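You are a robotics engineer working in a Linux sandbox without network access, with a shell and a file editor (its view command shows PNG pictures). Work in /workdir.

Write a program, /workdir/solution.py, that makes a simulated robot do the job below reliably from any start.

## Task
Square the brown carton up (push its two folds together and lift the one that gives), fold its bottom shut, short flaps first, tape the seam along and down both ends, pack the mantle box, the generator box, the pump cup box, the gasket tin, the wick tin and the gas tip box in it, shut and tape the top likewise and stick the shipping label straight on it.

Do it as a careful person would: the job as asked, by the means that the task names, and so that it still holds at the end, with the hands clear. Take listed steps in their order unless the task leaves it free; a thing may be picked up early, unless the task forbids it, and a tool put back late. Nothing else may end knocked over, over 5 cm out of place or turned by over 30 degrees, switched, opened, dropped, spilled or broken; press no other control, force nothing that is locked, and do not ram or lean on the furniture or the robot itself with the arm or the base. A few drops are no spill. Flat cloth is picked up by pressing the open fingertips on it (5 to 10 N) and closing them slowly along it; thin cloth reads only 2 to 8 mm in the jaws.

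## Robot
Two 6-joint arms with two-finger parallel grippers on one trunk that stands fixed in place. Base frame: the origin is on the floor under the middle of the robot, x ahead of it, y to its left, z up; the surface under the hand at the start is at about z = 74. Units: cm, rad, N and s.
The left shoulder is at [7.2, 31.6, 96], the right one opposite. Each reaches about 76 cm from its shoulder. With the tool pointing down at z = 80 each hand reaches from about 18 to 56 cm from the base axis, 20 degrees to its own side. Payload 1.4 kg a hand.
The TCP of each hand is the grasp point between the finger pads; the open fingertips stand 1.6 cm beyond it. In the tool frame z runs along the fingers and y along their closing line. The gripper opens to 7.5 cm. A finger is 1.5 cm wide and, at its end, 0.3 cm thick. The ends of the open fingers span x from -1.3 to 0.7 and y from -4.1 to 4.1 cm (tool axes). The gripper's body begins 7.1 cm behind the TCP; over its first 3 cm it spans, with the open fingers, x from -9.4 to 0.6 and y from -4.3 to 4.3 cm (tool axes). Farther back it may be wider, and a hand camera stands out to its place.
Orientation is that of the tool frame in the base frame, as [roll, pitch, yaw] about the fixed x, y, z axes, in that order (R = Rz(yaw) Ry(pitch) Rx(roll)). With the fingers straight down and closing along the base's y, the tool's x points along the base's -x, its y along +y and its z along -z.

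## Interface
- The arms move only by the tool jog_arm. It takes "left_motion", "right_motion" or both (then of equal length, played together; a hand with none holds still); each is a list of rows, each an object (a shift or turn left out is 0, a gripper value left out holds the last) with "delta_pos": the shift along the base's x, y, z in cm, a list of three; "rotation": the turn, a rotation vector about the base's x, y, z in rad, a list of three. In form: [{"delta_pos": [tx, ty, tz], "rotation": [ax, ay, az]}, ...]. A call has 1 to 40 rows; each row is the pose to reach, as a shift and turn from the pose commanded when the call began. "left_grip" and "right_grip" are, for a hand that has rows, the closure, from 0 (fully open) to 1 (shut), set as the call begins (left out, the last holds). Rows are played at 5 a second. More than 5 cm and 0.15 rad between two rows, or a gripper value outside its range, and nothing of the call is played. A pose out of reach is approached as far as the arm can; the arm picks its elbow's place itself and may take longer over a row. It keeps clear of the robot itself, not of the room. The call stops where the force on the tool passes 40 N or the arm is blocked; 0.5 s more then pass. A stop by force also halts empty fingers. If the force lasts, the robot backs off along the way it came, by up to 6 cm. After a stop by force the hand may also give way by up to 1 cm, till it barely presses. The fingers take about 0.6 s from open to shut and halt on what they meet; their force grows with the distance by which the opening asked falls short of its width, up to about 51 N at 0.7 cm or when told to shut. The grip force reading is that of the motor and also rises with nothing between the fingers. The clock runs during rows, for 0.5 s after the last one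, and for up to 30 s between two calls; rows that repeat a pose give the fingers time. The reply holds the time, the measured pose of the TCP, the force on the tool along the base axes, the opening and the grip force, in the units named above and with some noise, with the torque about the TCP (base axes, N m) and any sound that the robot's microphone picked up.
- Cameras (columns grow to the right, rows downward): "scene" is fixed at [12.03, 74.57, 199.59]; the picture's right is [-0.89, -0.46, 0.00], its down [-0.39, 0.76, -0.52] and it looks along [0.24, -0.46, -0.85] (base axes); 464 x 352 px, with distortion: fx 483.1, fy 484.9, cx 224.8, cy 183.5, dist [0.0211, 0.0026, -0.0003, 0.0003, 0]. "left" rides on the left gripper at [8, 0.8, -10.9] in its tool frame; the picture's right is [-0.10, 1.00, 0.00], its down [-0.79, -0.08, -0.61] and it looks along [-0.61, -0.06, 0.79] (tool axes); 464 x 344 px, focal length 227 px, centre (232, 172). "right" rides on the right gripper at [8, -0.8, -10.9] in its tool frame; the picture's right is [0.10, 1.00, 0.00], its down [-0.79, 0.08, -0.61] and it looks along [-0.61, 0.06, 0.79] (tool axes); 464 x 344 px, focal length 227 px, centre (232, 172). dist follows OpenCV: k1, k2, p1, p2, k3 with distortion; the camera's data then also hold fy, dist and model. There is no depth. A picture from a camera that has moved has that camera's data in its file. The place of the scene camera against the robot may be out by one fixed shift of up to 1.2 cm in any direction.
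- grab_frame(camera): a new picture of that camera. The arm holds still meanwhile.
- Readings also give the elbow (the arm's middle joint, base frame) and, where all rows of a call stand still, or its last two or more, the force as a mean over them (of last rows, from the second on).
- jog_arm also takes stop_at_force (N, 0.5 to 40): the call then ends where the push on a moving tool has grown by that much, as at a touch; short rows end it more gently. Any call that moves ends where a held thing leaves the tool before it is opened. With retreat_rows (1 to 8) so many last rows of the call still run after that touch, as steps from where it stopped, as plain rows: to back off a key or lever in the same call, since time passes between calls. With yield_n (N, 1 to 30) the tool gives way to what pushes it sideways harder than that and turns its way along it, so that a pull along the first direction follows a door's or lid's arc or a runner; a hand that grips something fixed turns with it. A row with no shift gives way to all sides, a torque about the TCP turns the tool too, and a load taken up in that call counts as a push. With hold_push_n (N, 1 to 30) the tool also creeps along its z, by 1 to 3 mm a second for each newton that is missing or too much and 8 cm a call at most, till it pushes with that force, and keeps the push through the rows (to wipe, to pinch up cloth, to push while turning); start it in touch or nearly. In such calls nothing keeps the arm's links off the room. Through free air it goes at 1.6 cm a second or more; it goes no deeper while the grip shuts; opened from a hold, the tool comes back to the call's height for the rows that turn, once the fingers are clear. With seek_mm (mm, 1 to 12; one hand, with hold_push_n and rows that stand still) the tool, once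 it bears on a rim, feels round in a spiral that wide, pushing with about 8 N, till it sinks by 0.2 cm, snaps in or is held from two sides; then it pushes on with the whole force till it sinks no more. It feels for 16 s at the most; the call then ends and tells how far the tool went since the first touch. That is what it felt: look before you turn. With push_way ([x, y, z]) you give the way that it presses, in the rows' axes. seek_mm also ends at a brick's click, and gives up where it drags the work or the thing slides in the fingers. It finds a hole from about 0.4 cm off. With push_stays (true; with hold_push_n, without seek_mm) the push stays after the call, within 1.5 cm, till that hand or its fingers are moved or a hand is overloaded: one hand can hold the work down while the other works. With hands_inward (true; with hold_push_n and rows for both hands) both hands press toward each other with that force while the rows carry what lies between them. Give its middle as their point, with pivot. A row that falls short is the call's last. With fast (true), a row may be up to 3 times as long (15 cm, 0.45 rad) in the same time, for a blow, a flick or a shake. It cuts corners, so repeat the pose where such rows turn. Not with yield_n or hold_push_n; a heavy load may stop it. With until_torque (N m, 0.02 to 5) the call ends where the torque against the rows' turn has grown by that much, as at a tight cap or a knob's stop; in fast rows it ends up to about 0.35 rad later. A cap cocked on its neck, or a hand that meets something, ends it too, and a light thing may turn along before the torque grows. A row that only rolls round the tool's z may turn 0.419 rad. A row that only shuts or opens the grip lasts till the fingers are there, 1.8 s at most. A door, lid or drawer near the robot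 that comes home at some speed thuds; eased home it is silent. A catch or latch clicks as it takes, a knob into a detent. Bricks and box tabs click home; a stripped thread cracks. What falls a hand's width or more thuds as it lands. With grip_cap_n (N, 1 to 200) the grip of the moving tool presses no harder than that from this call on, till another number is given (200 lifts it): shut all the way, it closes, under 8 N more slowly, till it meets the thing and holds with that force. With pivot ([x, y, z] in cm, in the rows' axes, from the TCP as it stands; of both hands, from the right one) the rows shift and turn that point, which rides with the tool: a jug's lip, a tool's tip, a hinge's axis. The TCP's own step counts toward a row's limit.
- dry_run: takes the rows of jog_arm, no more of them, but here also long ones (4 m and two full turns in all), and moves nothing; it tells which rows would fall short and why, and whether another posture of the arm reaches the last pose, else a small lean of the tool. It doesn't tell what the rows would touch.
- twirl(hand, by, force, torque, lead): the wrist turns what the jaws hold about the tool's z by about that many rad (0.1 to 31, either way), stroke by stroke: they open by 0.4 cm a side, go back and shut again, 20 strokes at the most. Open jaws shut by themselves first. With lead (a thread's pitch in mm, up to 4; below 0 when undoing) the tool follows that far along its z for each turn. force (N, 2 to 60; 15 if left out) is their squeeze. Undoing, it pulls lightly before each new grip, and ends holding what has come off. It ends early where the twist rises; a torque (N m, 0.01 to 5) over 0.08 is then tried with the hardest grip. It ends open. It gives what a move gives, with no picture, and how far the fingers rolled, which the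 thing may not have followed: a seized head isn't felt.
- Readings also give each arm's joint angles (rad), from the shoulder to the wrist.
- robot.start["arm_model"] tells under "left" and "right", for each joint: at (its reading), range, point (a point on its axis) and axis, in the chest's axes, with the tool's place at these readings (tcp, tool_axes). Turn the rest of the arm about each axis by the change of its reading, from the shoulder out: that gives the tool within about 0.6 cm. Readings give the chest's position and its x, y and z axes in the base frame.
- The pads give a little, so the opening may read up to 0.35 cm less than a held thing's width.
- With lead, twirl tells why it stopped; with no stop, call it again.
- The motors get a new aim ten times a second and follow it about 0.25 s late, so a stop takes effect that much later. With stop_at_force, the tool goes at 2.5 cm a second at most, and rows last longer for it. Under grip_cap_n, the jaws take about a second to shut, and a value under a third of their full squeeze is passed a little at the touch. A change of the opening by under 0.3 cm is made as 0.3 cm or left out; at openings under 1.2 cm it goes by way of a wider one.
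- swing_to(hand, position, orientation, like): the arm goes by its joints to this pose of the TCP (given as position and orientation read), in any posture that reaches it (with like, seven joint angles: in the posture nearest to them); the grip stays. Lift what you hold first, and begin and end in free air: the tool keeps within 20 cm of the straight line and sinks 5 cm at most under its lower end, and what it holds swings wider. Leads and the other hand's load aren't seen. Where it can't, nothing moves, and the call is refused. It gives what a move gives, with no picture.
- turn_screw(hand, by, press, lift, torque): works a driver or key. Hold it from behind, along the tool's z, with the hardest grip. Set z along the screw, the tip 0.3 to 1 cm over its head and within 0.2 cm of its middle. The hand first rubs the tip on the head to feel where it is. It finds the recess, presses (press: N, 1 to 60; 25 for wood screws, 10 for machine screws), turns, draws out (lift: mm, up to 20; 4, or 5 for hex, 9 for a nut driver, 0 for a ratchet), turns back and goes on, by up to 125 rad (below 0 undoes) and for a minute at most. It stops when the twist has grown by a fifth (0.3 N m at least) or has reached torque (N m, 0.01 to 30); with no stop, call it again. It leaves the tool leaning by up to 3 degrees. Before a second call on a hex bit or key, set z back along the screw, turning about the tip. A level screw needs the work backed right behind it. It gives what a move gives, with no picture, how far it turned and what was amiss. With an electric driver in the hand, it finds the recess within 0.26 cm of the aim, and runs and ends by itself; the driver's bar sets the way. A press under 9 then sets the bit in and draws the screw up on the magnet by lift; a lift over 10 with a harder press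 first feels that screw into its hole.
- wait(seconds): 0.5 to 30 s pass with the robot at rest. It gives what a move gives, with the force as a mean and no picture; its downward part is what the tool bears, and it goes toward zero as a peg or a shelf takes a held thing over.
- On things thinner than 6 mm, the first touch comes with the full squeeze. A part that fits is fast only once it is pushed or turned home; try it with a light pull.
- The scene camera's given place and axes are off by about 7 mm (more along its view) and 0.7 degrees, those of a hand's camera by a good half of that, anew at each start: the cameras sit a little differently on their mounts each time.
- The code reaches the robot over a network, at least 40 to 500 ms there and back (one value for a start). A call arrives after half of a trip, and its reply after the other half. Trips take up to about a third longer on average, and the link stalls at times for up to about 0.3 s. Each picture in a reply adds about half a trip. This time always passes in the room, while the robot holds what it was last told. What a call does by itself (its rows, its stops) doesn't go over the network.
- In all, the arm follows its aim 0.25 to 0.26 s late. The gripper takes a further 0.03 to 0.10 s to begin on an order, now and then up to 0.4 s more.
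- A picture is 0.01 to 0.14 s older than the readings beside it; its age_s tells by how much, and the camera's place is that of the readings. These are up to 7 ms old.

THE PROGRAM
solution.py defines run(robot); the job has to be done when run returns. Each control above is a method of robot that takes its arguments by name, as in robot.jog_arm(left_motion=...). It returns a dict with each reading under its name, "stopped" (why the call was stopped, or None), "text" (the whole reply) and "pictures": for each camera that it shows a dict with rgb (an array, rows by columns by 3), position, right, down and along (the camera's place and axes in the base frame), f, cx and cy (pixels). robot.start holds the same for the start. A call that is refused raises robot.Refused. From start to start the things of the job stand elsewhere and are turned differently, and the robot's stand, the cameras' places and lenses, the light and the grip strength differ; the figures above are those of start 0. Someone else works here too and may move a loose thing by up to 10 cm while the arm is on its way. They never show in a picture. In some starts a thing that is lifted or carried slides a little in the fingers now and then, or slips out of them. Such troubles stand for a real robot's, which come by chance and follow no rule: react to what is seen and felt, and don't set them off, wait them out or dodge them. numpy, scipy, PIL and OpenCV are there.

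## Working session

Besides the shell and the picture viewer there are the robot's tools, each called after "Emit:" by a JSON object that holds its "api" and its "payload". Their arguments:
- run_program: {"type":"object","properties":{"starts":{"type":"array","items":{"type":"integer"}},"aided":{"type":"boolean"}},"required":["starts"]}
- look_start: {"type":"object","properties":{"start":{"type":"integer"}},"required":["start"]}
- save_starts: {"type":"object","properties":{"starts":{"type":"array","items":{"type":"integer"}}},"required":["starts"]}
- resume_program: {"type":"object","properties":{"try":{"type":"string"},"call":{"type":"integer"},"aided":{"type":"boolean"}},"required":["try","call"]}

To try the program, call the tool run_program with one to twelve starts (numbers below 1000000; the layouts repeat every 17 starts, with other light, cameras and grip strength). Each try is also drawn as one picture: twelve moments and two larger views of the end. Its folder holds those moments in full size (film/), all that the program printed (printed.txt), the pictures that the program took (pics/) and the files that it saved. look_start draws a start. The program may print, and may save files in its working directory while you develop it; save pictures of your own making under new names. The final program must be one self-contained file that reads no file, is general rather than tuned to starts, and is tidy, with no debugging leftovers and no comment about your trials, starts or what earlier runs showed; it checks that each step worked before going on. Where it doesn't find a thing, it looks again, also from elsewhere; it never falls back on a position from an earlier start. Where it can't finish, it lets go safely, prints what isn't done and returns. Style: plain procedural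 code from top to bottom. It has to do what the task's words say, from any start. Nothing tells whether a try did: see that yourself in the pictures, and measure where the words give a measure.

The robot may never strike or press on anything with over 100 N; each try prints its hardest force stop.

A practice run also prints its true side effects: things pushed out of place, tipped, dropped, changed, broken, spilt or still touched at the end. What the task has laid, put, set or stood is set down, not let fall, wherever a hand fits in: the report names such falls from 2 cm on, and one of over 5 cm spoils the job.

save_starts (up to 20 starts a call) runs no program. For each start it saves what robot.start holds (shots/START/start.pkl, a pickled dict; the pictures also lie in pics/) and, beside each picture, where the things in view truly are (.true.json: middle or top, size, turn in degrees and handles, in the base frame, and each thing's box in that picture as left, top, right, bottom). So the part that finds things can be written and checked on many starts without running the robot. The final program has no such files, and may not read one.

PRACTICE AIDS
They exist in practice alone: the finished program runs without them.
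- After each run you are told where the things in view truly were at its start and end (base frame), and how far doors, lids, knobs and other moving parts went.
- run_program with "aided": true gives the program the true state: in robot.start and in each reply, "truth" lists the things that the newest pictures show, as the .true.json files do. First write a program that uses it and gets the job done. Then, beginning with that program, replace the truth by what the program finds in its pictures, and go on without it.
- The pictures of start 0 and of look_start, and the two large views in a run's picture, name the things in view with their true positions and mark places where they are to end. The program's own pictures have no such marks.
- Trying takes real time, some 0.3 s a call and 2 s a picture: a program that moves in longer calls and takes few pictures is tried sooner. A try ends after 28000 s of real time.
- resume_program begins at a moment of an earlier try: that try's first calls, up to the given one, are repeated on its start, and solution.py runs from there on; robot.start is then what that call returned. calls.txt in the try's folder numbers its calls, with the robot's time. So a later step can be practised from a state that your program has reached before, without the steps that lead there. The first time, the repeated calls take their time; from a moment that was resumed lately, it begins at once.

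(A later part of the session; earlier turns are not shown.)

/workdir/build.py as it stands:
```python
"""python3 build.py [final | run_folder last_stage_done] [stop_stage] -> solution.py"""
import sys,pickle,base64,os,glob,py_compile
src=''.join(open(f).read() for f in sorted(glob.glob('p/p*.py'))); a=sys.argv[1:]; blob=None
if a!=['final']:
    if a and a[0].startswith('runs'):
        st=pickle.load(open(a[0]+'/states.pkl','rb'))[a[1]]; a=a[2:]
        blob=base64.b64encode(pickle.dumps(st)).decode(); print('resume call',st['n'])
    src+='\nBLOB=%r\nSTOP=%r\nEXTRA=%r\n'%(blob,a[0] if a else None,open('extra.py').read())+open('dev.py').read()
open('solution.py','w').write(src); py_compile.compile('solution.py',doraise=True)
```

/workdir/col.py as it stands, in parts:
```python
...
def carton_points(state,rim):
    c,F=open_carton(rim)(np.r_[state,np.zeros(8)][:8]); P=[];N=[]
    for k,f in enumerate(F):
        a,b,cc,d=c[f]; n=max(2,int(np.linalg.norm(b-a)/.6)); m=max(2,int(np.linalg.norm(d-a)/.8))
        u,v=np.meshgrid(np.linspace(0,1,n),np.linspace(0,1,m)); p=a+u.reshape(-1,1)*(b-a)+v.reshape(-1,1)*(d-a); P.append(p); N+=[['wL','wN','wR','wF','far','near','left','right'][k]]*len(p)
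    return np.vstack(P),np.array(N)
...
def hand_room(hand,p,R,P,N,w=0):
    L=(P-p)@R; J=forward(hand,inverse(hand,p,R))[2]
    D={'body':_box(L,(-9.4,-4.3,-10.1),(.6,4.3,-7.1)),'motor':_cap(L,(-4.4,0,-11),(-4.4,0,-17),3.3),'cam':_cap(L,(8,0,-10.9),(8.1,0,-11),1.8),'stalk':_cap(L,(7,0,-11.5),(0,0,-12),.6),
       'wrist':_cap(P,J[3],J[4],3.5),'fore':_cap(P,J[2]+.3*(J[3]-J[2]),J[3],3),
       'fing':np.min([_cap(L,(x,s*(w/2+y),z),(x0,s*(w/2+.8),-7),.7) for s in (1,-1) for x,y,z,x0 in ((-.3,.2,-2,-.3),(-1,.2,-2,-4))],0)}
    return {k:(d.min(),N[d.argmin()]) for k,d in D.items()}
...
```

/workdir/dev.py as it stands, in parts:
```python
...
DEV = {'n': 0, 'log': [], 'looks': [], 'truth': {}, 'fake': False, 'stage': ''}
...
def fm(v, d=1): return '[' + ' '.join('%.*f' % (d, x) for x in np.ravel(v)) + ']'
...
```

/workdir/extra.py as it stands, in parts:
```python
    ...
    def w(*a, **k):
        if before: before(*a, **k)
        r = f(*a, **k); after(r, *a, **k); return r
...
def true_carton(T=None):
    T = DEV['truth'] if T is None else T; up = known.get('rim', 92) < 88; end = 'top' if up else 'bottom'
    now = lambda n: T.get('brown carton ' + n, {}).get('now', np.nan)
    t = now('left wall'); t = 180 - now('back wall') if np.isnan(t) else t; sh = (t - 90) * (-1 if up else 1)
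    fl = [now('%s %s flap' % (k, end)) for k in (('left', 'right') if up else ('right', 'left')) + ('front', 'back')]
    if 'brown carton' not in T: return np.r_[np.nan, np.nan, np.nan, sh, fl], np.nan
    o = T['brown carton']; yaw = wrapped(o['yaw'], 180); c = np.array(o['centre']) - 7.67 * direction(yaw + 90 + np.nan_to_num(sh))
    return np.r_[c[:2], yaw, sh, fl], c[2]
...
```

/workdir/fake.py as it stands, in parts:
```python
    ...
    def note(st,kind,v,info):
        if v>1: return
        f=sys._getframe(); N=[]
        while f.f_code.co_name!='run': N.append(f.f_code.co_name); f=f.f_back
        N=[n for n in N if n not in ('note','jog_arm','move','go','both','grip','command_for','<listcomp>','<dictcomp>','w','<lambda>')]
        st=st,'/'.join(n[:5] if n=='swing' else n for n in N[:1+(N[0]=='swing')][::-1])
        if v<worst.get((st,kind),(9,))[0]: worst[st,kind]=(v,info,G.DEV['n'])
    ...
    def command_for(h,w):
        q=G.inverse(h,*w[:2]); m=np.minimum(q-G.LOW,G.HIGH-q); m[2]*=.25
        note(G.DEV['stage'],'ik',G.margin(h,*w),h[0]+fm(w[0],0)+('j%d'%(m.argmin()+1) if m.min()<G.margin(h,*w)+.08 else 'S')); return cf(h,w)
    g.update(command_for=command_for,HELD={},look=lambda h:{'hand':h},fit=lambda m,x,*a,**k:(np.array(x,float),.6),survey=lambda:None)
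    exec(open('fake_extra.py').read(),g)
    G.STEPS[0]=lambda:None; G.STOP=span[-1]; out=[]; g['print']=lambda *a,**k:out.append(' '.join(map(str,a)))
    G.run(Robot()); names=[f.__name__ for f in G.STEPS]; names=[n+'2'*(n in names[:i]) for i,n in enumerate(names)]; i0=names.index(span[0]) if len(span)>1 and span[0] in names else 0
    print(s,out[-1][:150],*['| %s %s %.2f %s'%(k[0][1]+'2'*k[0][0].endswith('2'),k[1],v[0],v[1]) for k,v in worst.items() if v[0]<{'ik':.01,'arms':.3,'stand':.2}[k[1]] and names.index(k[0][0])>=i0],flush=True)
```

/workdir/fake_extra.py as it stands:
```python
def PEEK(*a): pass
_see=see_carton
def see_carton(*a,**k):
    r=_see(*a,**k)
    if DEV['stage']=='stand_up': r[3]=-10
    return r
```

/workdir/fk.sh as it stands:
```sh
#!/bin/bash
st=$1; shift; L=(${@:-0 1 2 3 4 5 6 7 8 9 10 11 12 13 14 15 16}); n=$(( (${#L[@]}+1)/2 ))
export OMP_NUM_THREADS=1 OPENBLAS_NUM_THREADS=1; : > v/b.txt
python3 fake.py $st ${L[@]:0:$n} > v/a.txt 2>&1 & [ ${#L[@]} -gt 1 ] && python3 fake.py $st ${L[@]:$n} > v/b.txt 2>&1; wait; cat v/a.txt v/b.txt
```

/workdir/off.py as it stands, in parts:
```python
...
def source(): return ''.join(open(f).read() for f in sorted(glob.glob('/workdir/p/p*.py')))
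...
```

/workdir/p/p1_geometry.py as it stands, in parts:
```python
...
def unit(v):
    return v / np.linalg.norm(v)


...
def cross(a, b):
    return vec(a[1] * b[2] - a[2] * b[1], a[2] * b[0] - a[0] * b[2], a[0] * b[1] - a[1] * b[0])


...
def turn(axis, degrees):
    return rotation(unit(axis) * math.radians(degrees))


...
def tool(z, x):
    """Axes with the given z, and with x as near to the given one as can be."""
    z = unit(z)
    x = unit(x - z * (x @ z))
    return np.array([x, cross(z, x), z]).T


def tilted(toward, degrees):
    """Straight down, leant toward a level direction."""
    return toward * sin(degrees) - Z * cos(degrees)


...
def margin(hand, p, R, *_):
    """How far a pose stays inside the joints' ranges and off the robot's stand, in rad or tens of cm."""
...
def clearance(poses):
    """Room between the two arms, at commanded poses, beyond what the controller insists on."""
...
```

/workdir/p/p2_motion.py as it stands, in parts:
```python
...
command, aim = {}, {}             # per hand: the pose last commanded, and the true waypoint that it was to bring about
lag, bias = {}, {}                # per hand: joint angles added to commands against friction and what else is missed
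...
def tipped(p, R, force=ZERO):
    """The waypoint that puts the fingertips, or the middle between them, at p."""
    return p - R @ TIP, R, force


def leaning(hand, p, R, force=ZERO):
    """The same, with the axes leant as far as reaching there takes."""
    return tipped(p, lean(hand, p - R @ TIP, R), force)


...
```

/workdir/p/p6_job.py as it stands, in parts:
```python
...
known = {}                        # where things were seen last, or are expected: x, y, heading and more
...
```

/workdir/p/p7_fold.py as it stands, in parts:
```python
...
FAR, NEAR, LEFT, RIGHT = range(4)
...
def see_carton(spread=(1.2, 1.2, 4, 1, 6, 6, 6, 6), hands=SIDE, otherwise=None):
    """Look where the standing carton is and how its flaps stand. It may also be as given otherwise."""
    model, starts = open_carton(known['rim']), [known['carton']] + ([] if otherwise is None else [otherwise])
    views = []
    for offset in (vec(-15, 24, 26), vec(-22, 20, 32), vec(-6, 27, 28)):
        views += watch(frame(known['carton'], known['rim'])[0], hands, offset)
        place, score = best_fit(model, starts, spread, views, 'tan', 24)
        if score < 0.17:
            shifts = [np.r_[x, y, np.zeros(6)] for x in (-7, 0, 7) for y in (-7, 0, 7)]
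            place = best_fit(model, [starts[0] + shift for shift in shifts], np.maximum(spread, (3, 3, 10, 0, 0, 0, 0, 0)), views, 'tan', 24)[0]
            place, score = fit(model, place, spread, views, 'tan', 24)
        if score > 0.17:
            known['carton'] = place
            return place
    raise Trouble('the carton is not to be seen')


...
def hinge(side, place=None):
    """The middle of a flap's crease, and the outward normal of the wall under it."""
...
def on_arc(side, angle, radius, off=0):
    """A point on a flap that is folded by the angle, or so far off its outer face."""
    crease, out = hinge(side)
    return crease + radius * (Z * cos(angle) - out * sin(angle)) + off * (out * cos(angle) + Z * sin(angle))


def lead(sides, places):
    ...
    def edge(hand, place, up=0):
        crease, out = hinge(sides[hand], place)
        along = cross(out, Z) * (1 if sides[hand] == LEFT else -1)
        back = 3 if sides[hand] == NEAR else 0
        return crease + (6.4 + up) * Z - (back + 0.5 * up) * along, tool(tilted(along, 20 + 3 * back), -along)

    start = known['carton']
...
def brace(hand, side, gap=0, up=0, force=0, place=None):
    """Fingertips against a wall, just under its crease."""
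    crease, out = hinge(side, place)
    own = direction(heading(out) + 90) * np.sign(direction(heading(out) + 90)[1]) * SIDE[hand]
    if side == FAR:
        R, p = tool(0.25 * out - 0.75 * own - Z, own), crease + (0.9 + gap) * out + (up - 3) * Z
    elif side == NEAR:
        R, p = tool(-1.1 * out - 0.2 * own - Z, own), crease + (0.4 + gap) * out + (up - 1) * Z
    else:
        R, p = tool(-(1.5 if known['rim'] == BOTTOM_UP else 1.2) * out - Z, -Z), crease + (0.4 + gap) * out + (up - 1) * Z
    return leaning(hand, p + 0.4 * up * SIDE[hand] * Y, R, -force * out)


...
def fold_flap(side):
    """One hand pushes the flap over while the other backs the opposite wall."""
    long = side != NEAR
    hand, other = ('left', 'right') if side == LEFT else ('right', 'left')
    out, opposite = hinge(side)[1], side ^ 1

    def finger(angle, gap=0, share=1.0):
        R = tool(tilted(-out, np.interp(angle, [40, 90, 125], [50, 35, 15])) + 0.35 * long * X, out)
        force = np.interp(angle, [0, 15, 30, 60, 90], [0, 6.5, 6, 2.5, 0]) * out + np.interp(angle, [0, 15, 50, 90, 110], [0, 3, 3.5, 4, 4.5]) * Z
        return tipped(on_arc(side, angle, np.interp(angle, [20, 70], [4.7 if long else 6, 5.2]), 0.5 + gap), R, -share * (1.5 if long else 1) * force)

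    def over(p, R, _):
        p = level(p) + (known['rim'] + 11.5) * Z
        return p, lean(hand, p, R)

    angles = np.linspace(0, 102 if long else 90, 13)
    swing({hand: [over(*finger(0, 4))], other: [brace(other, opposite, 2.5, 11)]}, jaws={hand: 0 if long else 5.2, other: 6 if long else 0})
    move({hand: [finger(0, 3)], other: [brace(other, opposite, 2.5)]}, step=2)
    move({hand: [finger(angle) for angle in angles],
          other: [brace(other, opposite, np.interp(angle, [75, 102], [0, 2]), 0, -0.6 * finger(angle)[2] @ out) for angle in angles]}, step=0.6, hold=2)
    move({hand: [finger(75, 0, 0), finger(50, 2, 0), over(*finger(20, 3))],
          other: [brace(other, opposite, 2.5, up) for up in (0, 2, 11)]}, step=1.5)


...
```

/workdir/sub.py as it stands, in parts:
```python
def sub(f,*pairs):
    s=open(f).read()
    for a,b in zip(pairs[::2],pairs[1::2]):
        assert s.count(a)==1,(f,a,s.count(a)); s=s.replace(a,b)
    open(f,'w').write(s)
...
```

```bash
cd /workdir; cat > t.py <<'E'
from off import *
import sys,itertools
exec(source()); exec(open('col.py').read()); g=globals()
res=[]
for rim in (91.65,84.3):
  known['rim']=rim; res=[]
  CS=[[42.8,-6.3,6,0,68,0,0,-4],[47.5,-1.3,6,0,68,0,0,-4],[44,-9,6,0,68,0,0,-4]]; PN=[carton_points(c,rim) for c in CS]
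  for a,b,roll,y in itertools.product((.4,.6,.8,1.0,1.3),(0,.2,.4,.6,.9,1.3),range(-120,121,30),(-2,0,2)):
    sc=[];inf=[]
    for c,(P,N) in zip(CS,PN):
        known['carton']=np.array(c,float); cr,out=hinge(FAR); left=cross(Z,out)
        z=unit(a*out-b*left-Z); R=turn(z,roll)@tool(z,-out); n=unit(cross(z,left)); n*=np.sign(n[2])
        p=cr+y*left+.4*z+.7*n; m=margin('left',p,R)
        if m<.05: sc=None;break
        D=hand_room('left',p,R,P,N); d=min(v[0] for k,v in D.items() if k!='fing')
        cn,on=hinge(NEAR); cl=9
        for ang in (0,45,90):
            Rr=tool(tilted(-on,np.interp(ang,[40,90],[50,35])),on); cl=min(cl,clearance({'left':(p,R),'right':tipped(on_arc(NEAR,ang,5.5,.5)+2*out,Rr)}))
        sc.append(min(d,cl+1,m*25)); inf.append('m%.2f d%.1f(%s) cl%.1f'%(m,d,min((k for k in D if k!='fing'),key=lambda k:D[k][0]),cl))
    if sc: res.append((min(sc),a,b,roll,y,inf))
  for r in sorted(res,key=lambda r:-r[0])[:10]: print(rim,'%.1f'%r[0],*r[1:])
E
time python3 t.py
```

```text
91.65 1.6 0.8 0.4 0 -2 ['m0.17 d1.8(body) cl1.4', 'm0.13 d1.8(body) cl0.7', 'm0.07 d1.8(body) cl1.0']
91.65 1.6 0.8 0.6 30 -2 ['m0.18 d1.6(body) cl0.6', 'm0.15 d1.6(body) cl0.6', 'm0.10 d1.6(body) cl0.6']
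91.65 0.8 1.0 0.9 30 -2 ['m0.26 d0.8(body) cl0.5', 'm0.23 d0.8(body) cl0.4', 'm0.21 d0.8(body) cl0.5']
91.65 0.7 1.0 0.2 0 0 ['m0.19 d1.8(body) cl0.3', 'm0.17 d1.8(body) cl-0.3', 'm0.10 d1.8(body) cl0.3']
91.65 0.6 0.6 0.6 0 -2 ['m0.16 d0.6(body) cl-0.3', 'm0.11 d0.6(body) cl-0.3', 'm0.06 d0.6(body) cl-0.3']
91.65 0.6 0.8 0.9 30 -2 ['m0.23 d0.6(body) cl1.3', 'm0.19 d0.6(body) cl1.3', 'm0.17 d0.6(body) cl1.3']
91.65 0.5 0.8 0.4 30 0 ['m0.17 d0.5(cam) cl1.5', 'm0.14 d0.5(cam) cl0.8', 'm0.07 d0.5(cam) cl1.2']
91.65 0.5 1.0 0.4 30 0 ['m0.21 d0.9(body) cl-0.0', 'm0.19 d0.9(body) cl-0.5', 'm0.14 d0.9(body) cl0.1']
91.65 0.4 1.0 0 -30 0 ['m0.17 d0.4(body) cl-0.0', 'm0.16 d0.4(body) cl-0.6', 'm0.06 d0.4(body) cl-0.1']
91.65 0.4 0.6 0.4 90 2 ['m0.17 d0.4(stalk) cl1.1', 'm0.14 d0.4(stalk) cl0.3', 'm0.07 d0.4(stalk) cl0.7']
84.3 1.8 0.8 0.4 0 -2 ['m0.21 d1.8(body) cl1.4', 'm0.19 d1.8(body) cl1.1', 'm0.14 d1.8(body) cl1.4']
84.3 1.6 0.8 0.6 30 -2 ['m0.23 d1.6(body) cl0.6', 'm0.20 d1.6(body) cl0.6', 'm0.16 d1.6(body) cl0.6']
84.3 1.5 0.8 0.2 0 0 ['m0.19 d1.7(body) cl0.5', 'm0.17 d1.7(body) cl0.5', 'm0.11 d1.7(body) cl0.5']
84.3 1.2 0.6 0.6 30 -2 ['m0.18 d1.2(cam) cl1.3', 'm0.14 d1.2(cam) cl1.3', 'm0.10 d1.2(cam) cl1.3']
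84.3 1.1 0.8 0.4 30 -2 ['m0.18 d2.5(cam) cl0.1', 'm0.16 d2.5(cam) cl0.1', 'm0.09 d2.5(cam) cl0.1']
84.3 0.8 1.0 0.9 30 -2 ['m0.29 d0.8(body) cl0.5', 'm0.26 d0.8(body) cl0.4', 'm0.24 d0.8(body) cl0.5']
84.3 0.7 1.0 0.2 0 0 ['m0.23 d1.8(body) cl0.3', 'm0.22 d1.8(body) cl-0.3', 'm0.17 d1.8(body) cl0.4']
84.3 0.7 0.4 0.4 120 0 ['m0.17 d0.9(stalk) cl-0.3', 'm0.15 d0.9(stalk) cl-0.3', 'm0.07 d0.9(stalk) cl-0.3']
84.3 0.6 0.6 0.6 0 -2 ['m0.21 d0.6(body) cl-0.3', 'm0.17 d0.6(body) cl-0.3', 'm0.14 d0.6(body) cl-0.3']
84.3 0.6 0.8 0.9 30 -2 ['m0.26 d0.6(body) cl1.3', 'm0.23 d0.6(body) cl1.3', 'm0.21 d0.6(body) cl1.3']
real	0m8.435s
user	0m8.355s
sys	0m0.024s
```

```bash
cd /workdir; cat > t.py <<'E'
from off import *
import sys,itertools
exec(source()); exec(open('col.py').read()); g=globals()
res=[]
for rim in (91.65,):
  known['rim']=rim; res=[]
  CS=[[42.8,-6.3,6,0,90,70,0,-4],[47.5,-1.3,6,0,90,70,0,-4],[44,-9,6,0,90,70,0,-4]]; PN=[carton_points(c,rim) for c in CS]
  for a,b,roll,y,dep in itertools.product((.7,.85,1.0,1.2),(.2,.3,.4,.5,.6),range(-30,61,15),(-2.5,-1.5,-.5),(0,.6)):
    sc=[];inf=[]
    for c,(P,N) in zip(CS,PN):
        known['carton']=np.array(c,float); cr,out=hinge(FAR); left=cross(Z,out)
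        z=unit(a*out-b*left-Z); R=turn(z,roll)@tool(z,-out); n=unit(cross(z,left)); n*=np.sign(n[2])
        p=cr+y*left+dep*z+.9*n; m=margin('left',p,R)
        if m<.05: sc=None;break
        D=hand_room('left',p,R,P,N); d=min(v[0] for k,v in D.items() if k!='fing')
        cn,on=hinge(NEAR); cl=9
        for ang in (45,90):
            Rr=tool(tilted(-on,np.interp(ang,[40,90],[50,35]))+.3*left,on); cl=min(cl,clearance({'left':(p,R),'right':tipped(on_arc(NEAR,ang,5,.5)+1*out,Rr)}))
        k=min((k for k in D if k!='fing'),key=lambda k:D[k][0])
        sc.append(min(d,cl+1,m*25)); inf.append('m%.2f d%.1f(%s-%s) cl%.1f'%(m,d,k,D[k][1],cl))
    if sc: res.append((min(sc),a,b,roll,y,dep,inf))
  for r in sorted(res,key=lambda r:-r[0])[:14]: print(rim,'%.1f'%r[0],*r[1:])
E
time python3 t.py
```

```text
91.65 1.8 0.85 0.5 30 -1.5 0.6 ['m0.17 d1.8(body-left) cl1.0', 'm0.15 d1.8(body-left) cl1.0', 'm0.08 d1.8(body-left) cl1.0']
91.65 1.5 1.2 0.5 15 -1.5 0.6 ['m0.24 d1.5(cam-near) cl0.8', 'm0.23 d1.5(cam-near) cl0.8', 'm0.18 d1.5(cam-near) cl0.8']
91.65 1.5 0.85 0.5 0 -2.5 0.6 ['m0.19 d1.5(body-left) cl1.4', 'm0.16 d1.5(body-left) cl1.4', 'm0.11 d1.5(body-left) cl1.4']
91.65 1.5 1.2 0.6 15 -2.5 0.6 ['m0.24 d1.5(cam-near) cl1.7', 'm0.23 d1.5(cam-near) cl1.2', 'm0.19 d1.5(cam-near) cl1.7']
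91.65 1.5 0.85 0.5 30 -1.5 0 ['m0.18 d1.5(body-left) cl1.0', 'm0.15 d1.5(body-left) cl1.0', 'm0.09 d1.5(body-left) cl1.0']
91.65 1.5 1.0 0.3 30 -0.5 0.6 ['m0.17 d1.7(cam-left) cl1.0', 'm0.15 d1.7(cam-left) cl0.5', 'm0.06 d1.7(cam-left) cl1.0']
91.65 1.5 1.2 0.5 15 -2.5 0.6 ['m0.23 d1.5(cam-near) cl1.7', 'm0.21 d1.5(cam-near) cl0.5', 'm0.16 d1.5(cam-near) cl1.7']
91.65 1.5 0.85 0.4 0 -1.5 0.6 ['m0.18 d1.5(body-left) cl1.8', 'm0.15 d1.5(body-left) cl1.8', 'm0.10 d1.5(body-left) cl1.8']
91.65 1.5 1.0 0.6 15 -2.5 0.6 ['m0.22 d1.5(cam-near) cl0.8', 'm0.20 d1.5(cam-near) cl0.8', 'm0.15 d1.5(cam-near) cl0.8']
91.65 1.5 1.0 0.3 30 -0.5 0 ['m0.17 d1.5(cam-near) cl1.0', 'm0.16 d1.5(cam-near) cl0.6', 'm0.08 d1.5(cam-near) cl1.0']
91.65 1.5 0.85 0.6 30 -2.5 0 ['m0.19 d2.0(cam-near) cl0.5', 'm0.16 d2.0(cam-near) cl0.5', 'm0.11 d2.0(cam-near) cl0.5']
91.65 1.4 1.0 0.4 30 -0.5 0.6 ['m0.20 d1.4(body-left) cl1.0', 'm0.18 d1.4(body-left) cl1.0', 'm0.12 d1.4(body-left) cl1.0']
91.65 1.4 0.85 0.4 0 -2.5 0.6 ['m0.16 d1.5(cam-near) cl1.5', 'm0.13 d1.5(cam-near) cl1.5', 'm0.06 d1.5(cam-near) cl1.5']
91.65 1.4 1.0 0.6 30 -1.5 0.6 ['m0.22 d1.5(body-left) cl0.4', 'm0.20 d1.5(body-left) cl0.4', 'm0.16 d1.5(body-left) cl0.4']
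real	0m5.149s
user	0m5.185s
sys	0m0.032s
```

```bash
cd /workdir; cat > t.py <<'E'
from sub import *
sub('fake.py',"""        note(G.DEV['stage'],'ik',""","""        if 'carton' in G.known and 'rim' in G.known and G.DEV['stage'] not in g['NOCOL']:
            key=(tuple(G.known['carton']),G.known['rim'])
            if g.get('PK')!=key: g['PK']=key; g['PN']=G.carton_points(*key)
            if np.linalg.norm(w[0][:2]-key[0][:2])<36 and w[0][2]<key[1]+22:
                for part,(d,pan) in G.hand_room(h,*w[:2],*g['PN']).items():
                    if part not in ('fing','stalk'): note(G.DEV['stage'],'box',d-.3,h[0]+' '+part+'-'+pan+fm(w[0],0))
        note(G.DEV['stage'],'ik',""","{'ik':.01,","{'box':.7,'ik':.01,","    exec(open('fake_extra.py').read(),g)","    g['NOCOL']=('stand_up',); exec(open('col.py').read(),g); exec(open('fake_extra.py').read(),g)")
F='p/p7_fold.py'
sub(F,"""        R, p = tool(0.25 * out - 0.75 * own - Z, own), crease + (0.9 + gap) * out + (up - 3) * Z
""","""        z, normal = unit(0.85 * out - 0.5 * own - Z), unit(out + 0.85 * Z)
        R = turn(z, 22) @ tool(z, -out)
        return leaning(hand, crease - 2.5 * own + 2.1 * z + (0.7 + gap) * normal + up * Z, R, -1.3 * force * normal)
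""","    elif side == NEAR:\n        R, p = tool(-1.1","    if side == NEAR:\n        R, p = tool(-1.1",
"if score < 0.17","if score < 0.12","if score > 0.17","if score > 0.12",
"""        return crease + (6.4 + up) * Z - (back + 0.5 * up) * along, tool(tilted(along, 20 + 3 * back), -along)
""","""        p = crease + (6.4 + up) * Z - (back + 0.5 * up) * along
        options = [(p, tool(tilted(along, pitch), -along)) for pitch in range(20 + 3 * back, 56, 3)]
        return max(options, key=lambda option: min(margin(hand, *option), 0.08))
""")
sub('extra.py',"(('left', 'right') if up else ('right', 'left'))","(('right', 'left') if up else ('left', 'right'))")
E
python3 t.py; cat sub.py; time ./fk.sh true_up:fold_flaps 0 1 10 12
```

```text
def sub(f,*pairs):
    s=open(f).read()
    for a,b in zip(pairs[::2],pairs[1::2]):
        assert s.count(a)==1,(f,a,s.count(a)); s=s.replace(a,b)
    open(f,'w').write(s)
def redef(f,name,text):
    """replace the top-level function name by text"""
    import re
    s=open(f).read(); m=re.search(r'^def %s\(.*?(?=^\S)'%name,s+'\n#',re.S|re.M); assert m,name
    open(f,'w').write(s[:m.start()]+text.strip('\n')+('\n\n\n' if text.strip() else '')+s[m.end():])
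J='p/p6_job.py'
0 DONE 77 0 | fold_flap box -1.75 l body-left[41 -2 93] | fold_flap arms -1.14 [53 -9 92][34 -7 95] | crease_flap box -0.75 r body-near[32 -11 88]
1 DONE 78 0 | fold_flap box -1.75 l body-left[41 -2 93] | fold_flap arms -1.07 [56 -2 90][39 -3 95] | crease_flap box -0.87 r body-far[56 -4 88]
10 DONE 84 0 | fold_flap box -1.75 l body-left[41 -2 93] | fold_flap arms -1.07 [56 -5 92][36 -6 93] | crease_flap box -0.85 r body-far[55 -6 88]
12 DONE 77 0 | fold_flap box -1.75 l body-left[41 -0 93] | fold_flap arms -1.12 [54 -6 92][34 -6 94] | crease_flap box -0.75 r body-near[33 -9 88]
real	0m8.594s
user	0m16.587s
sys	0m0.094s
```

```bash
cd /workdir; cat > t.py <<'E'
from sub import *
F='p/p7_fold.py'
sub(F,"+ 0.35 * long * X, out)","+ 0.35 * (X if long else Y), out)","jaws={hand: 0 if long else 5.2,","jaws={hand: 0,","-1.3 * force * normal","-force * normal")
sub('fake.py',"if part not in ('fing','stalk'):","if part not in ('fing','stalk') and pan!=g.get('WORK'):")
open('fake_extra.py','a').write('''
def _work(name):
    f=globals()[name]
    def w(side): globals()['WORK']=('far','near','left','right')[side]; f(side); globals()['WORK']=None
    globals()[name]=w
_work('fold_flap'); _work('crease_flap')
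''')
E
python3 t.py; time ./fk.sh true_up:fold_flaps 0 1 10 12
```

```text
0 DONE 77 0 | fold_flap arms -1.08 [52 -9 91][34 -9 97]
1 DONE 78 0 | fold_flap arms -1.13 [56 -2 90][39 -4 96]
10 DONE 84 0 | fold_flap arms -0.91 [55 -5 91][34 -6 97]
12 DONE 77 0 | fold_flap arms -0.92 [52 -6 90][33 -7 98]
real	0m9.830s
user	0m17.971s
sys	0m0.090s
```

```bash
cd /workdir; cat > t.py <<'E'
from off import *
import sys,itertools
exec(source()); exec(open('col.py').read()); g=globals()
def cmd(h,w): aim[h]=w; lag[h]=np.zeros(6); bias[h]=np.zeros(6); return command_for(h,w)
known['rim']=rim=91.65; res=[]
CS=[[42.8,-6.3,6,0,90,30,0,-4],[47.5,-1.3,6,0,90,30,0,-4]]; PN=[carton_points(c,rim) for c in CS]
for a,b,roll,y,(side,yr),k in itertools.product((.7,.85,1.0),(.2,.35,.5),(0,20,35,50,90,110),(-2,-1,0,1),((0,0),(.35,0),(.35,-1.5),(0,-1.5)),(.4,)):
    sc=[];inf=[]
    for c,(P,N) in zip(CS,PN):
        known['carton']=np.array(c,float); cr,out=hinge(FAR); left=cross(Z,out)
        z=unit(a*out-b*left-Z); R=turn(z,roll)@tool(z,-out); n=unit(out+a*Z)
        p=cr+y*left+.6*z+.8*n; m=margin('left',p,R)
        if m<.05: sc=None;break
        D=hand_room('left',p,R,P,N); kk=min((k for k in D if k not in('fing','stalk')),key=lambda k:D[k][0]); d=D[kk][0]
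        if d<.9: sc=None;break
        cn,on=hinge(NEAR); cl=9
        for ang in (15,30,60,90):
            Rr=tool(tilted(-on,np.interp(ang,[40,90],[50,35]))+side*Y,on); F=np.interp(ang,[0,15,30,60,90],[0,6,5.5,2.5,0])*on+np.interp(ang,[0,15,50,90],[0,3,3.5,4])*Z
            cl=min(cl,clearance({'left':cmd('left',(p,R,-k*(F@on)*n)),'right':cmd('right',tipped(on_arc(NEAR,ang,np.interp(ang,[20,70],[6,5]),.5)+yr*left,Rr,-F))}))
        sc.append(min(d,cl+1,m*25)); inf.append('m%.2f d%.1f(%s-%s) cl%.1f'%(m,d,kk,D[kk][1],cl))
    if sc: res.append((min(sc),a,b,roll,y,side,yr,inf))
for r in sorted(res,key=lambda r:-r[0])[:14]: print('%.1f'%r[0],*r[1:])
E
time python3 t.py
```

```text
2.6 1.0 0.2 0 -2 0.35 0 ['m0.14 d2.6(body-right) cl2.1', 'm0.13 d2.6(body-right) cl2.0']
2.5 1.0 0.2 0 -1 0.35 0 ['m0.16 d2.8(body-left) cl1.6', 'm0.15 d2.8(body-left) cl1.5']
2.4 1.0 0.35 0 -2 0.35 0 ['m0.19 d2.4(body-left) cl2.0', 'm0.17 d2.4(body-left) cl2.0']
2.4 0.85 0.35 0 -2 0.35 0 ['m0.16 d2.4(body-left) cl1.8', 'm0.13 d2.4(body-left) cl1.7']
2.2 1.0 0.2 20 -1 0.35 -1.5 ['m0.13 d2.9(body-right) cl1.2', 'm0.12 d2.9(body-right) cl1.3']
2.2 1.0 0.35 20 -1 0.35 -1.5 ['m0.18 d2.2(body-left) cl1.2', 'm0.17 d2.2(body-left) cl1.3']
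2.2 1.0 0.35 20 -1 0 -1.5 ['m0.18 d2.2(body-left) cl1.4', 'm0.17 d2.2(body-left) cl1.4']
2.2 1.0 0.5 35 -2 0.35 0 ['m0.19 d2.2(cam-far) cl1.8', 'm0.17 d2.2(cam-far) cl1.9']
2.2 1.0 0.5 35 -2 0.35 -1.5 ['m0.19 d2.2(cam-far) cl3.0', 'm0.17 d2.2(cam-far) cl3.2']
2.2 1.0 0.5 35 -2 0 -1.5 ['m0.19 d2.2(cam-far) cl2.3', 'm0.17 d2.2(cam-far) cl1.2']
2.1 0.7 0.5 20 -2 0.35 -1.5 ['m0.13 d2.1(body-left) cl1.2', 'm0.08 d2.1(body-left) cl1.4']
2.1 0.7 0.5 20 -2 0 -1.5 ['m0.13 d2.1(body-left) cl1.6', 'm0.08 d2.1(body-left) cl1.6']
2.1 1.0 0.2 0 -2 0.35 -1.5 ['m0.14 d2.6(body-right) cl1.2', 'm0.13 d2.6(body-right) cl1.1']
2.1 0.85 0.2 0 -1 0.35 0 ['m0.12 d2.7(body-left) cl1.2', 'm0.09 d2.7(body-left) cl1.1']
real	0m4.744s
user	0m4.769s
sys	0m0.035s
```

```bash
cd /workdir; cat > t.py <<'E'
from sub import *
F='p/p7_fold.py'
sub(F,"""        z, normal = unit(0.85 * out - 0.5 * own - Z), unit(out + 0.85 * Z)
        R = turn(z, 22) @ tool(z, -out)
        return leaning(hand, crease - 2.5 * own + 2.1 * z + (0.7 + gap) * normal + up * Z, R, -force * normal)
""","""        R, normal = tool(out - 0.28 * own - Z, -out), unit(out + Z)
        return leaning(hand, crease - 1.5 * own + 2.1 * R[:, 2] + (0.8 + gap) * normal + up * Z, R, -0.8 * force * normal)
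""","np.interp(angle, [75, 102], [0, 2]), 0,","np.interp(angle, [75, 102] if long else [60, 90], [0, 2]), 0,")
E
python3 t.py; ./fk.sh true_up:fold_flaps 0 1 10 12; python3 build.py runs/119_start0 true_up
```

```text
0 DONE 77 0 | fold_flap arms -0.24 [42 1 94][39 -10 96]
1 DONE 78 0
10 DONE 84 0
12 DONE 77 0
resume call 87
```

```bash
cd /workdir; python3 build.py
```

```text
(no output)
```

Emit:
{"api": "run_program", "payload": {"starts": [0,1,12,27], "aided": true}}

```text
start 0: the program ran to its end; ended at 459 s after 190 calls; force stops 0; side effects: none; picture: runs/120_start0/film.png
truly, at the start (base frame, cm): brown carton middle [40.6, 9.5, 74.2], turned -90.0 degrees; mantle box middle [56.5, 28.7, 76.7], turned 175.0 degrees; brown carton inside top [36.2, 9.5, 81.8], turned -90.0 degrees; generator box middle [57.2, 50.2, 76.4], turned 175.0 degrees; pump cup box middle [46.0, 29.3, 76.6], turned 179.0 degrees; gasket tin middle [57.6, 39.2, 76.4], turned 175.0 degrees; wick tin middle [46.6, 39.8, 76.8], turned 179.0 degrees; gas tip box middle [46.2, 50.8, 76.5], turned 179.0 degrees; shipping label middle [48.1, -40.1, 82.7], turned -91.0 degrees; brown carton back bottom flap middle [31.8, -5.5, 75.1], turned to 0.0 degrees (shut 90.0, open 0.0); brown carton front bottom flap middle [31.7, 9.5, 74.2], turned to 0.0 degrees (shut 90.0, open 0.0); brown carton left bottom flap middle [32.1, 13.0, 74.8], turned to 0.0 degrees (shut 90.0, open 0.0); brown carton back wall middle [40.7, -5.5, 75.1], turned to 178.0 degrees (shut 90.0, open 0.0); brown carton left wall middle [40.6, 13.0, 74.8], turned to 2.0 degrees (shut 90.0, open 0.0); brown carton back top flap middle [49.6, -5.5, 75.1], turned to 0.0 degrees (shut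 90.0, open 0.0); brown carton front top flap middle [49.5, 9.5, 74.2], turned to 0.0 degrees (shut 90.0, open 0.0)
truly, at the end (base frame, cm): brown carton middle [41.8, 5.3, 86.6], turned -172.0 degrees; mantle box middle [56.5, 28.7, 76.7], turned 175.0 degrees; generator box middle [57.2, 50.2, 76.4], turned 175.0 degrees; pump cup box middle [46.0, 29.3, 76.6], turned 179.0 degrees; gasket tin middle [57.6, 39.2, 76.4], turned 175.0 degrees; wick tin middle [46.6, 39.8, 76.8], turned 179.0 degrees; gas tip box middle [46.2, 50.8, 76.5], turned 179.0 degrees; shipping label middle [48.1, -40.1, 82.7], turned -91.0 degrees; brown carton front bottom flap middle [42.2, 2.6, 94.3], turned to 47.0 degrees (shut 90.0, open 0.0); brown carton back bottom flap middle [43.7, -7.1, 94.3], turned to 47.3 degrees (shut 90.0, open 0.0); brown carton right bottom flap middle [35.7, -3.2, 91.3], turned to 89.8 degrees (shut 90.0, open 0.0); brown carton right wall middle [31.9, -3.8, 86.6], turned to 90.6 degrees (shut 90.0, open 0.0); brown carton left bottom flap middle [50.3, -1.3, 91.5], turned to 87.9 degrees (shut 90.0, open 0.0); brown carton back wall middle [44.1, -9.9, 86.6], turned to 89.4 degrees (shut 90.0, open 0.0); brown carton front top flap middle [41.8, 5.2, 77.8], turned to 1.7 degrees (shut 90.0, open 0.0); brown carton right top flap middle [31.8, -3.8, 78.2], turned to -1.2 degrees (shut 90.0, open 0.0)
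truly, parts that move: brown carton back bottom flap turns from 90 (shut) to 0 (open) degrees: 0 at the start, -11.3 to 90.3 on the way, 47.3 at the end; brown carton front bottom flap turns from 90 (shut) to 0 (open) degrees: 0 at the start, -1.5 to 90.1 on the way, 47 at the end; brown carton left bottom flap turns from 90 (shut) to 0 (open) degrees: 0 at the start, 0 to 168.1 on the way, 87.9 at the end; brown carton back wall turns from 90 (shut) to 0 (open) degrees: 178 at the start, 45 to 178 on the way, 89.4 at the end; brown carton left wall turns from 90 (shut) to 0 (open) degrees: 2 at the start, 2 to 135 on the way, 90.6 at the end; brown carton back top flap turns from 90 (shut) to 0 (open) degrees: 0 at the start, -1.2 to 9.4 on the way, 4.1 at the end; brown carton front top flap turns from 90 (shut) to 0 (open) degrees: 0 at the start, -0.9 to 5.1 on the way, 1.7 at the end; brown carton left top flap turns from 90 (shut) to 0 (open) degrees: 0 at the start, -1.4 to 0 on the way, -1 at the end
DONE 190 458.9

start 1: the program ran to its end; ended at 493 s after 190 calls; force stops 2, the hardest at 40 N; side effects: none; picture: runs/120_start1/film.png
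truly, at the start (base frame, cm): brown carton middle [51.4, 10.1, 74.2], turned -88.0 degrees; mantle box middle [43.4, 39.2, 76.7], turned 67.0 degrees; brown carton inside top [46.9, 9.9, 81.8], turned -88.0 degrees; generator box middle [63.7, 32.1, 76.4], turned 68.0 degrees; pump cup box middle [47.1, 49.1, 76.6], turned 72.0 degrees; gasket tin middle [53.0, 35.1, 76.4], turned 67.0 degrees; wick tin middle [56.9, 45.4, 76.8], turned 72.0 degrees; gas tip box middle [67.6, 42.4, 76.5], turned 72.0 degrees; shipping label middle [54.4, -39.9, 82.7], turned -89.0 degrees; brown carton back bottom flap middle [43.0, -5.2, 75.1], turned to 0.0 degrees (shut 90.0, open 0.0); brown carton front bottom flap middle [42.5, 9.8, 74.2], turned to 0.0 degrees (shut 90.0, open 0.0); brown carton left bottom flap middle [42.8, 13.3, 74.8], turned to 0.0 degrees (shut 90.0, open 0.0); brown carton back wall middle [51.9, -4.9, 75.1], turned to 178.0 degrees (shut 90.0, open 0.0); brown carton left wall middle [51.3, 13.6, 74.8], turned to 2.0 degrees (shut 90.0, open 0.0); brown carton back top flap middle [60.7, -4.7, 75.1], turned to 0.0 degrees (shut 90.0, open 0.0); red tape gun middle [53.5, -24.4, 78.1], turned 1.0 degrees
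truly, at the end (base frame, cm): brown carton middle [43.6, 4.9, 86.6], turned -173.0 degrees; mantle box middle [43.4, 39.2, 76.7], turned 67.0 degrees; generator box middle [63.7, 32.1, 76.4], turned 68.0 degrees; pump cup box middle [47.1, 49.1, 76.6], turned 72.0 degrees; gasket tin middle [53.0, 35.1, 76.4], turned 67.0 degrees; wick tin middle [56.9, 45.4, 76.8], turned 72.0 degrees; gas tip box middle [67.6, 42.4, 76.5], turned 72.0 degrees; shipping label middle [54.4, -39.9, 82.7], turned -89.0 degrees; brown carton front bottom flap middle [43.9, 2.2, 94.4], turned to 45.8 degrees (shut 90.0, open 0.0); brown carton back bottom flap middle [44.8, -7.5, 94.3], turned to 47.5 degrees (shut 90.0, open 0.0); brown carton right bottom flap middle [37.1, -3.7, 91.5], turned to 87.8 degrees (shut 90.0, open 0.0); brown carton right wall middle [33.3, -4.1, 86.6], turned to 88.8 degrees (shut 90.0, open 0.0); brown carton back wall middle [45.2, -10.3, 86.6], turned to 91.2 degrees (shut 90.0, open 0.0); brown carton left bottom flap middle [51.7, -1.7, 91.2], turned to 92.1 degrees (shut 90.0, open 0.0); brown carton front top flap middle [43.6, 4.8, 77.8], turned to 1.6 degrees (shut 90.0, open 0.0); brown carton right top flap middle [33.3, -4.1, 78.2], turned to 1.0 degrees (shut 90.0, open 0.0)
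truly, parts that move: brown carton back bottom flap turns from 90 (shut) to 0 (open) degrees: 0 at the start, -12 to 90.3 on the way, 47.5 at the end; brown carton front bottom flap turns from 90 (shut) to 0 (open) degrees: 0 at the start, -1.5 to 90.3 on the way, 45.8 at the end; brown carton left bottom flap turns from 90 (shut) to 0 (open) degrees: 0 at the start, 0 to 172 on the way, 92.1 at the end; brown carton back wall turns from 90 (shut) to 0 (open) degrees: 178 at the start, 45 to 178 on the way, 91.2 at the end; brown carton left wall turns from 90 (shut) to 0 (open) degrees: 2 at the start, 2 to 135 on the way, 88.8 at the end; brown carton back top flap turns from 90 (shut) to 0 (open) degrees: 0 at the start, -1.2 to 8 on the way, 4.6 at the end; brown carton left top flap turns from 90 (shut) to 0 (open) degrees: 0 at the start, -1.6 to 0 on the way, -1.1 at the end; brown carton front top flap turns from 90 (shut) to 0 (open) degrees: 0 at the start, -1.1 to 10.4 on the way, 1.6 at the end
DONE 190 492.0

start 12: the program ran to its end; ended at 425 s after 165 calls; force stops 0; side effects: none; picture: runs/120_start12/film.png
truly, at the start (base frame, cm): brown carton middle [48.1, 15.7, 74.2], turned -61.0 degrees; mantle box middle [52.2, 62.1, 76.7], turned -33.0 degrees; brown carton inside top [44.3, 13.5, 81.8], turned -61.0 degrees; generator box middle [41.5, 43.4, 76.4], turned -33.0 degrees; pump cup box middle [61.2, 56.7, 76.6], turned -29.0 degrees; gasket tin middle [46.3, 53.3, 76.4], turned -33.0 degrees; wick tin middle [55.8, 47.7, 76.8], turned -29.0 degrees; gas tip box middle [51.0, 37.7, 76.5], turned -28.0 degrees; shipping label middle [50.8, -36.5, 82.7], turned -86.0 degrees; brown carton left bottom flap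 middle [39.0, 14.6, 74.8], turned to 0.0 degrees (shut 90.0, open 0.0); brown carton front bottom flap middle [40.4, 11.3, 74.2], turned to 0.0 degrees (shut 90.0, open 0.0); brown carton back bottom flap middle [47.7, -1.8, 75.1], turned to 0.0 degrees (shut 90.0, open 0.0); brown carton left wall middle [46.4, 18.7, 74.8], turned to 2.0 degrees (shut 90.0, open 0.0); brown carton back wall middle [55.5, 2.6, 75.1], turned to 178.0 degrees (shut 90.0, open 0.0); brown carton left top flap middle [53.8, 22.9, 74.8], turned to 0.0 degrees (shut 90.0, open 0.0); red tape gun middle [49.1, -21.1, 78.1], turned 4.0 degrees
truly, at the end (base frame, cm): brown carton middle [43.9, 7.5, 86.6], turned -172.0 degrees; mantle box middle [52.2, 62.1, 76.7], turned -33.0 degrees; generator box middle [41.5, 43.4, 76.4], turned -33.0 degrees; pump cup box middle [61.2, 56.7, 76.6], turned -29.0 degrees; gasket tin middle [46.3, 53.3, 76.4], turned -33.0 degrees; wick tin middle [55.8, 47.7, 76.8], turned -29.0 degrees; gas tip box middle [51.0, 37.7, 76.5], turned -28.0 degrees; shipping label middle [50.8, -36.5, 82.7], turned -86.0 degrees; brown carton front bottom flap middle [44.3, 4.8, 94.4], turned to 46.2 degrees (shut 90.0, open 0.0); brown carton right bottom flap middle [37.6, -1.2, 91.5], turned to 87.5 degrees (shut 90.0, open 0.0); brown carton back bottom flap middle [45.4, -5.0, 94.3], turned to 46.8 degrees (shut 90.0, open 0.0); brown carton right wall middle [33.8, -1.7, 86.6], turned to 89.0 degrees (shut 90.0, open 0.0); brown carton left bottom flap middle [52.2, 1.0, 91.2], turned to 91.8 degrees (shut 90.0, open 0.0); brown carton back wall middle [45.8, -7.8, 86.6], turned to 91.0 degrees (shut 90.0, open 0.0); brown carton front top flap middle [43.9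, 7.4, 77.8], turned to 1.7 degrees (shut 90.0, open 0.0); brown carton right top flap middle [33.7, -1.7, 78.2], turned to -1.2 degrees (shut 90.0, open 0.0)
truly, parts that move: brown carton left bottom flap turns from 90 (shut) to 0 (open) degrees: 0 at the start, 0 to 168.8 on the way, 91.8 at the end; brown carton front bottom flap turns from 90 (shut) to 0 (open) degrees: 0 at the start, -0.5 to 90.3 on the way, 46.2 at the end; brown carton back bottom flap turns from 90 (shut) to 0 (open) degrees: 0 at the start, -12.5 to 90.3 on the way, 46.8 at the end; brown carton left wall turns from 90 (shut) to 0 (open) degrees: 2 at the start, 2 to 135 on the way, 89 at the end; brown carton back wall turns from 90 (shut) to 0 (open) degrees: 178 at the start, 45 to 178 on the way, 91 at the end; brown carton left top flap turns from 90 (shut) to 0 (open) degrees: 0 at the start, -1.6 to 0 on the way, -1.1 at the end; brown carton front top flap turns from 90 (shut) to 0 (open) degrees: 0 at the start, -1.2 to 9.6 on the way, 1.7 at the end; brown carton back top flap turns from 90 (shut) to 0 (open) degrees: 0 at the start, -1.2 to 7 on the way, 4.9 at the end
DONE 165 423.8

start 27: the program ran to its end; ended at 427 s after 181 calls; force stops 0; side effects: none; picture: runs/120_start27/film.png
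truly, at the start (base frame, cm): brown carton middle [45.4, -5.9, 74.2], turned -86.0 degrees; mantle box middle [56.6, 14.4, 76.7], turned -172.0 degrees; brown carton inside top [40.9, -6.2, 81.8], turned -86.0 degrees; generator box middle [52.2, 35.5, 76.4], turned -171.0 degrees; pump cup box middle [46.3, 12.5, 76.6], turned -167.0 degrees; gasket tin middle [55.2, 24.8, 76.4], turned -172.0 degrees; wick tin middle [44.4, 22.8, 76.8], turned -167.0 degrees; gas tip box middle [41.4, 33.5, 76.5], turned -167.0 degrees; shipping label middle [52.7, -56.0, 82.7], turned -89.0 degrees; brown carton front bottom flap middle [36.5, -6.5, 74.2], turned to 0.0 degrees (shut 90.0, open 0.0); copper reserve cap middle [42.5, 56.2, 76.1], turned -90.0 degrees; brown carton back bottom flap middle [37.5, -21.5, 75.1], turned to 0.0 degrees (shut 90.0, open 0.0); brown carton left bottom flap middle [36.7, -3.0, 74.8], turned to 0.0 degrees (shut 90.0, open 0.0); winged air valve middle [42.5, 63.3, 76.2], turned -90.0 degrees; brown carton left wall middle [45.2, -2.4, 74.8], turned to 2.0 degrees (shut 90.0, open 0.0); brown carton back wall middle [46.4, -20.9, 75.1], turned to 178.0 degrees (shut 90.0, open 0.0)
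truly, at the end (base frame, cm): brown carton middle [44.5, 2.0, 86.6], turned -172.0 degrees; mantle box middle [56.6, 14.4, 76.7], turned -172.0 degrees; generator box middle [52.2, 35.5, 76.4], turned -171.0 degrees; pump cup box middle [46.3, 12.5, 76.6], turned -167.0 degrees; gasket tin middle [55.2, 24.8, 76.4], turned -172.0 degrees; wick tin middle [44.4, 22.8, 76.8], turned -167.0 degrees; gas tip box middle [41.4, 33.5, 76.5], turned -167.0 degrees; shipping label middle [52.7, -56.0, 82.7], turned -89.0 degrees; brown carton front bottom flap middle [44.9, -0.9, 94.3], turned to 48.3 degrees (shut 90.0, open 0.0); brown carton right bottom flap middle [38.3, -6.7, 91.5], turned to 86.8 degrees (shut 90.0, open 0.0); brown carton back bottom flap middle [46.3, -10.5, 94.3], turned to 46.4 degrees (shut 90.0, open 0.0); brown carton right wall middle [34.5, -7.2, 86.6], turned to 89.8 degrees (shut 90.0, open 0.0); brown carton left bottom flap middle [52.9, -4.6, 91.5], turned to 86.9 degrees (shut 90.0, open 0.0); brown carton back wall middle [46.6, -13.3, 86.6], turned to 90.2 degrees (shut 90.0, open 0.0); brown carton front top flap middle [44.5, 1.9, 77.8], turned to 1.7 degrees (shut 90.0, open 0.0); brown carton right top flap middle [34.6, -7.2, 78.2], turned to 1.0 degrees (shut 90.0, open 0.0)
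truly, parts that move: brown carton front bottom flap turns from 90 (shut) to 0 (open) degrees: 0 at the start, 0 to 90.3 on the way, 48.3 at the end; brown carton back bottom flap turns from 90 (shut) to 0 (open) degrees: 0 at the start, -7.2 to 90.3 on the way, 46.4 at the end; brown carton left bottom flap turns from 90 (shut) to 0 (open) degrees: 0 at the start, 0 to 161.9 on the way, 86.9 at the end; brown carton left wall turns from 90 (shut) to 0 (open) degrees: 2 at the start, 2 to 135 on the way, 89.8 at the end; brown carton back wall turns from 90 (shut) to 0 (open) degrees: 178 at the start, 45 to 178 on the way, 90.2 at the end; brown carton back top flap turns from 90 (shut) to 0 (open) degrees: 0 at the start, -1.2 to 7.2 on the way, 4 at the end; brown carton front top flap turns from 90 (shut) to 0 (open) degrees: 0 at the start, -0.4 to 6.1 on the way, 1.7 at the end; brown carton left top flap turns from 90 (shut) to 0 (open) degrees: 0 at the start, -1.4 to 0 on the way, -1.2 at the end
DONE 181 426.6
```

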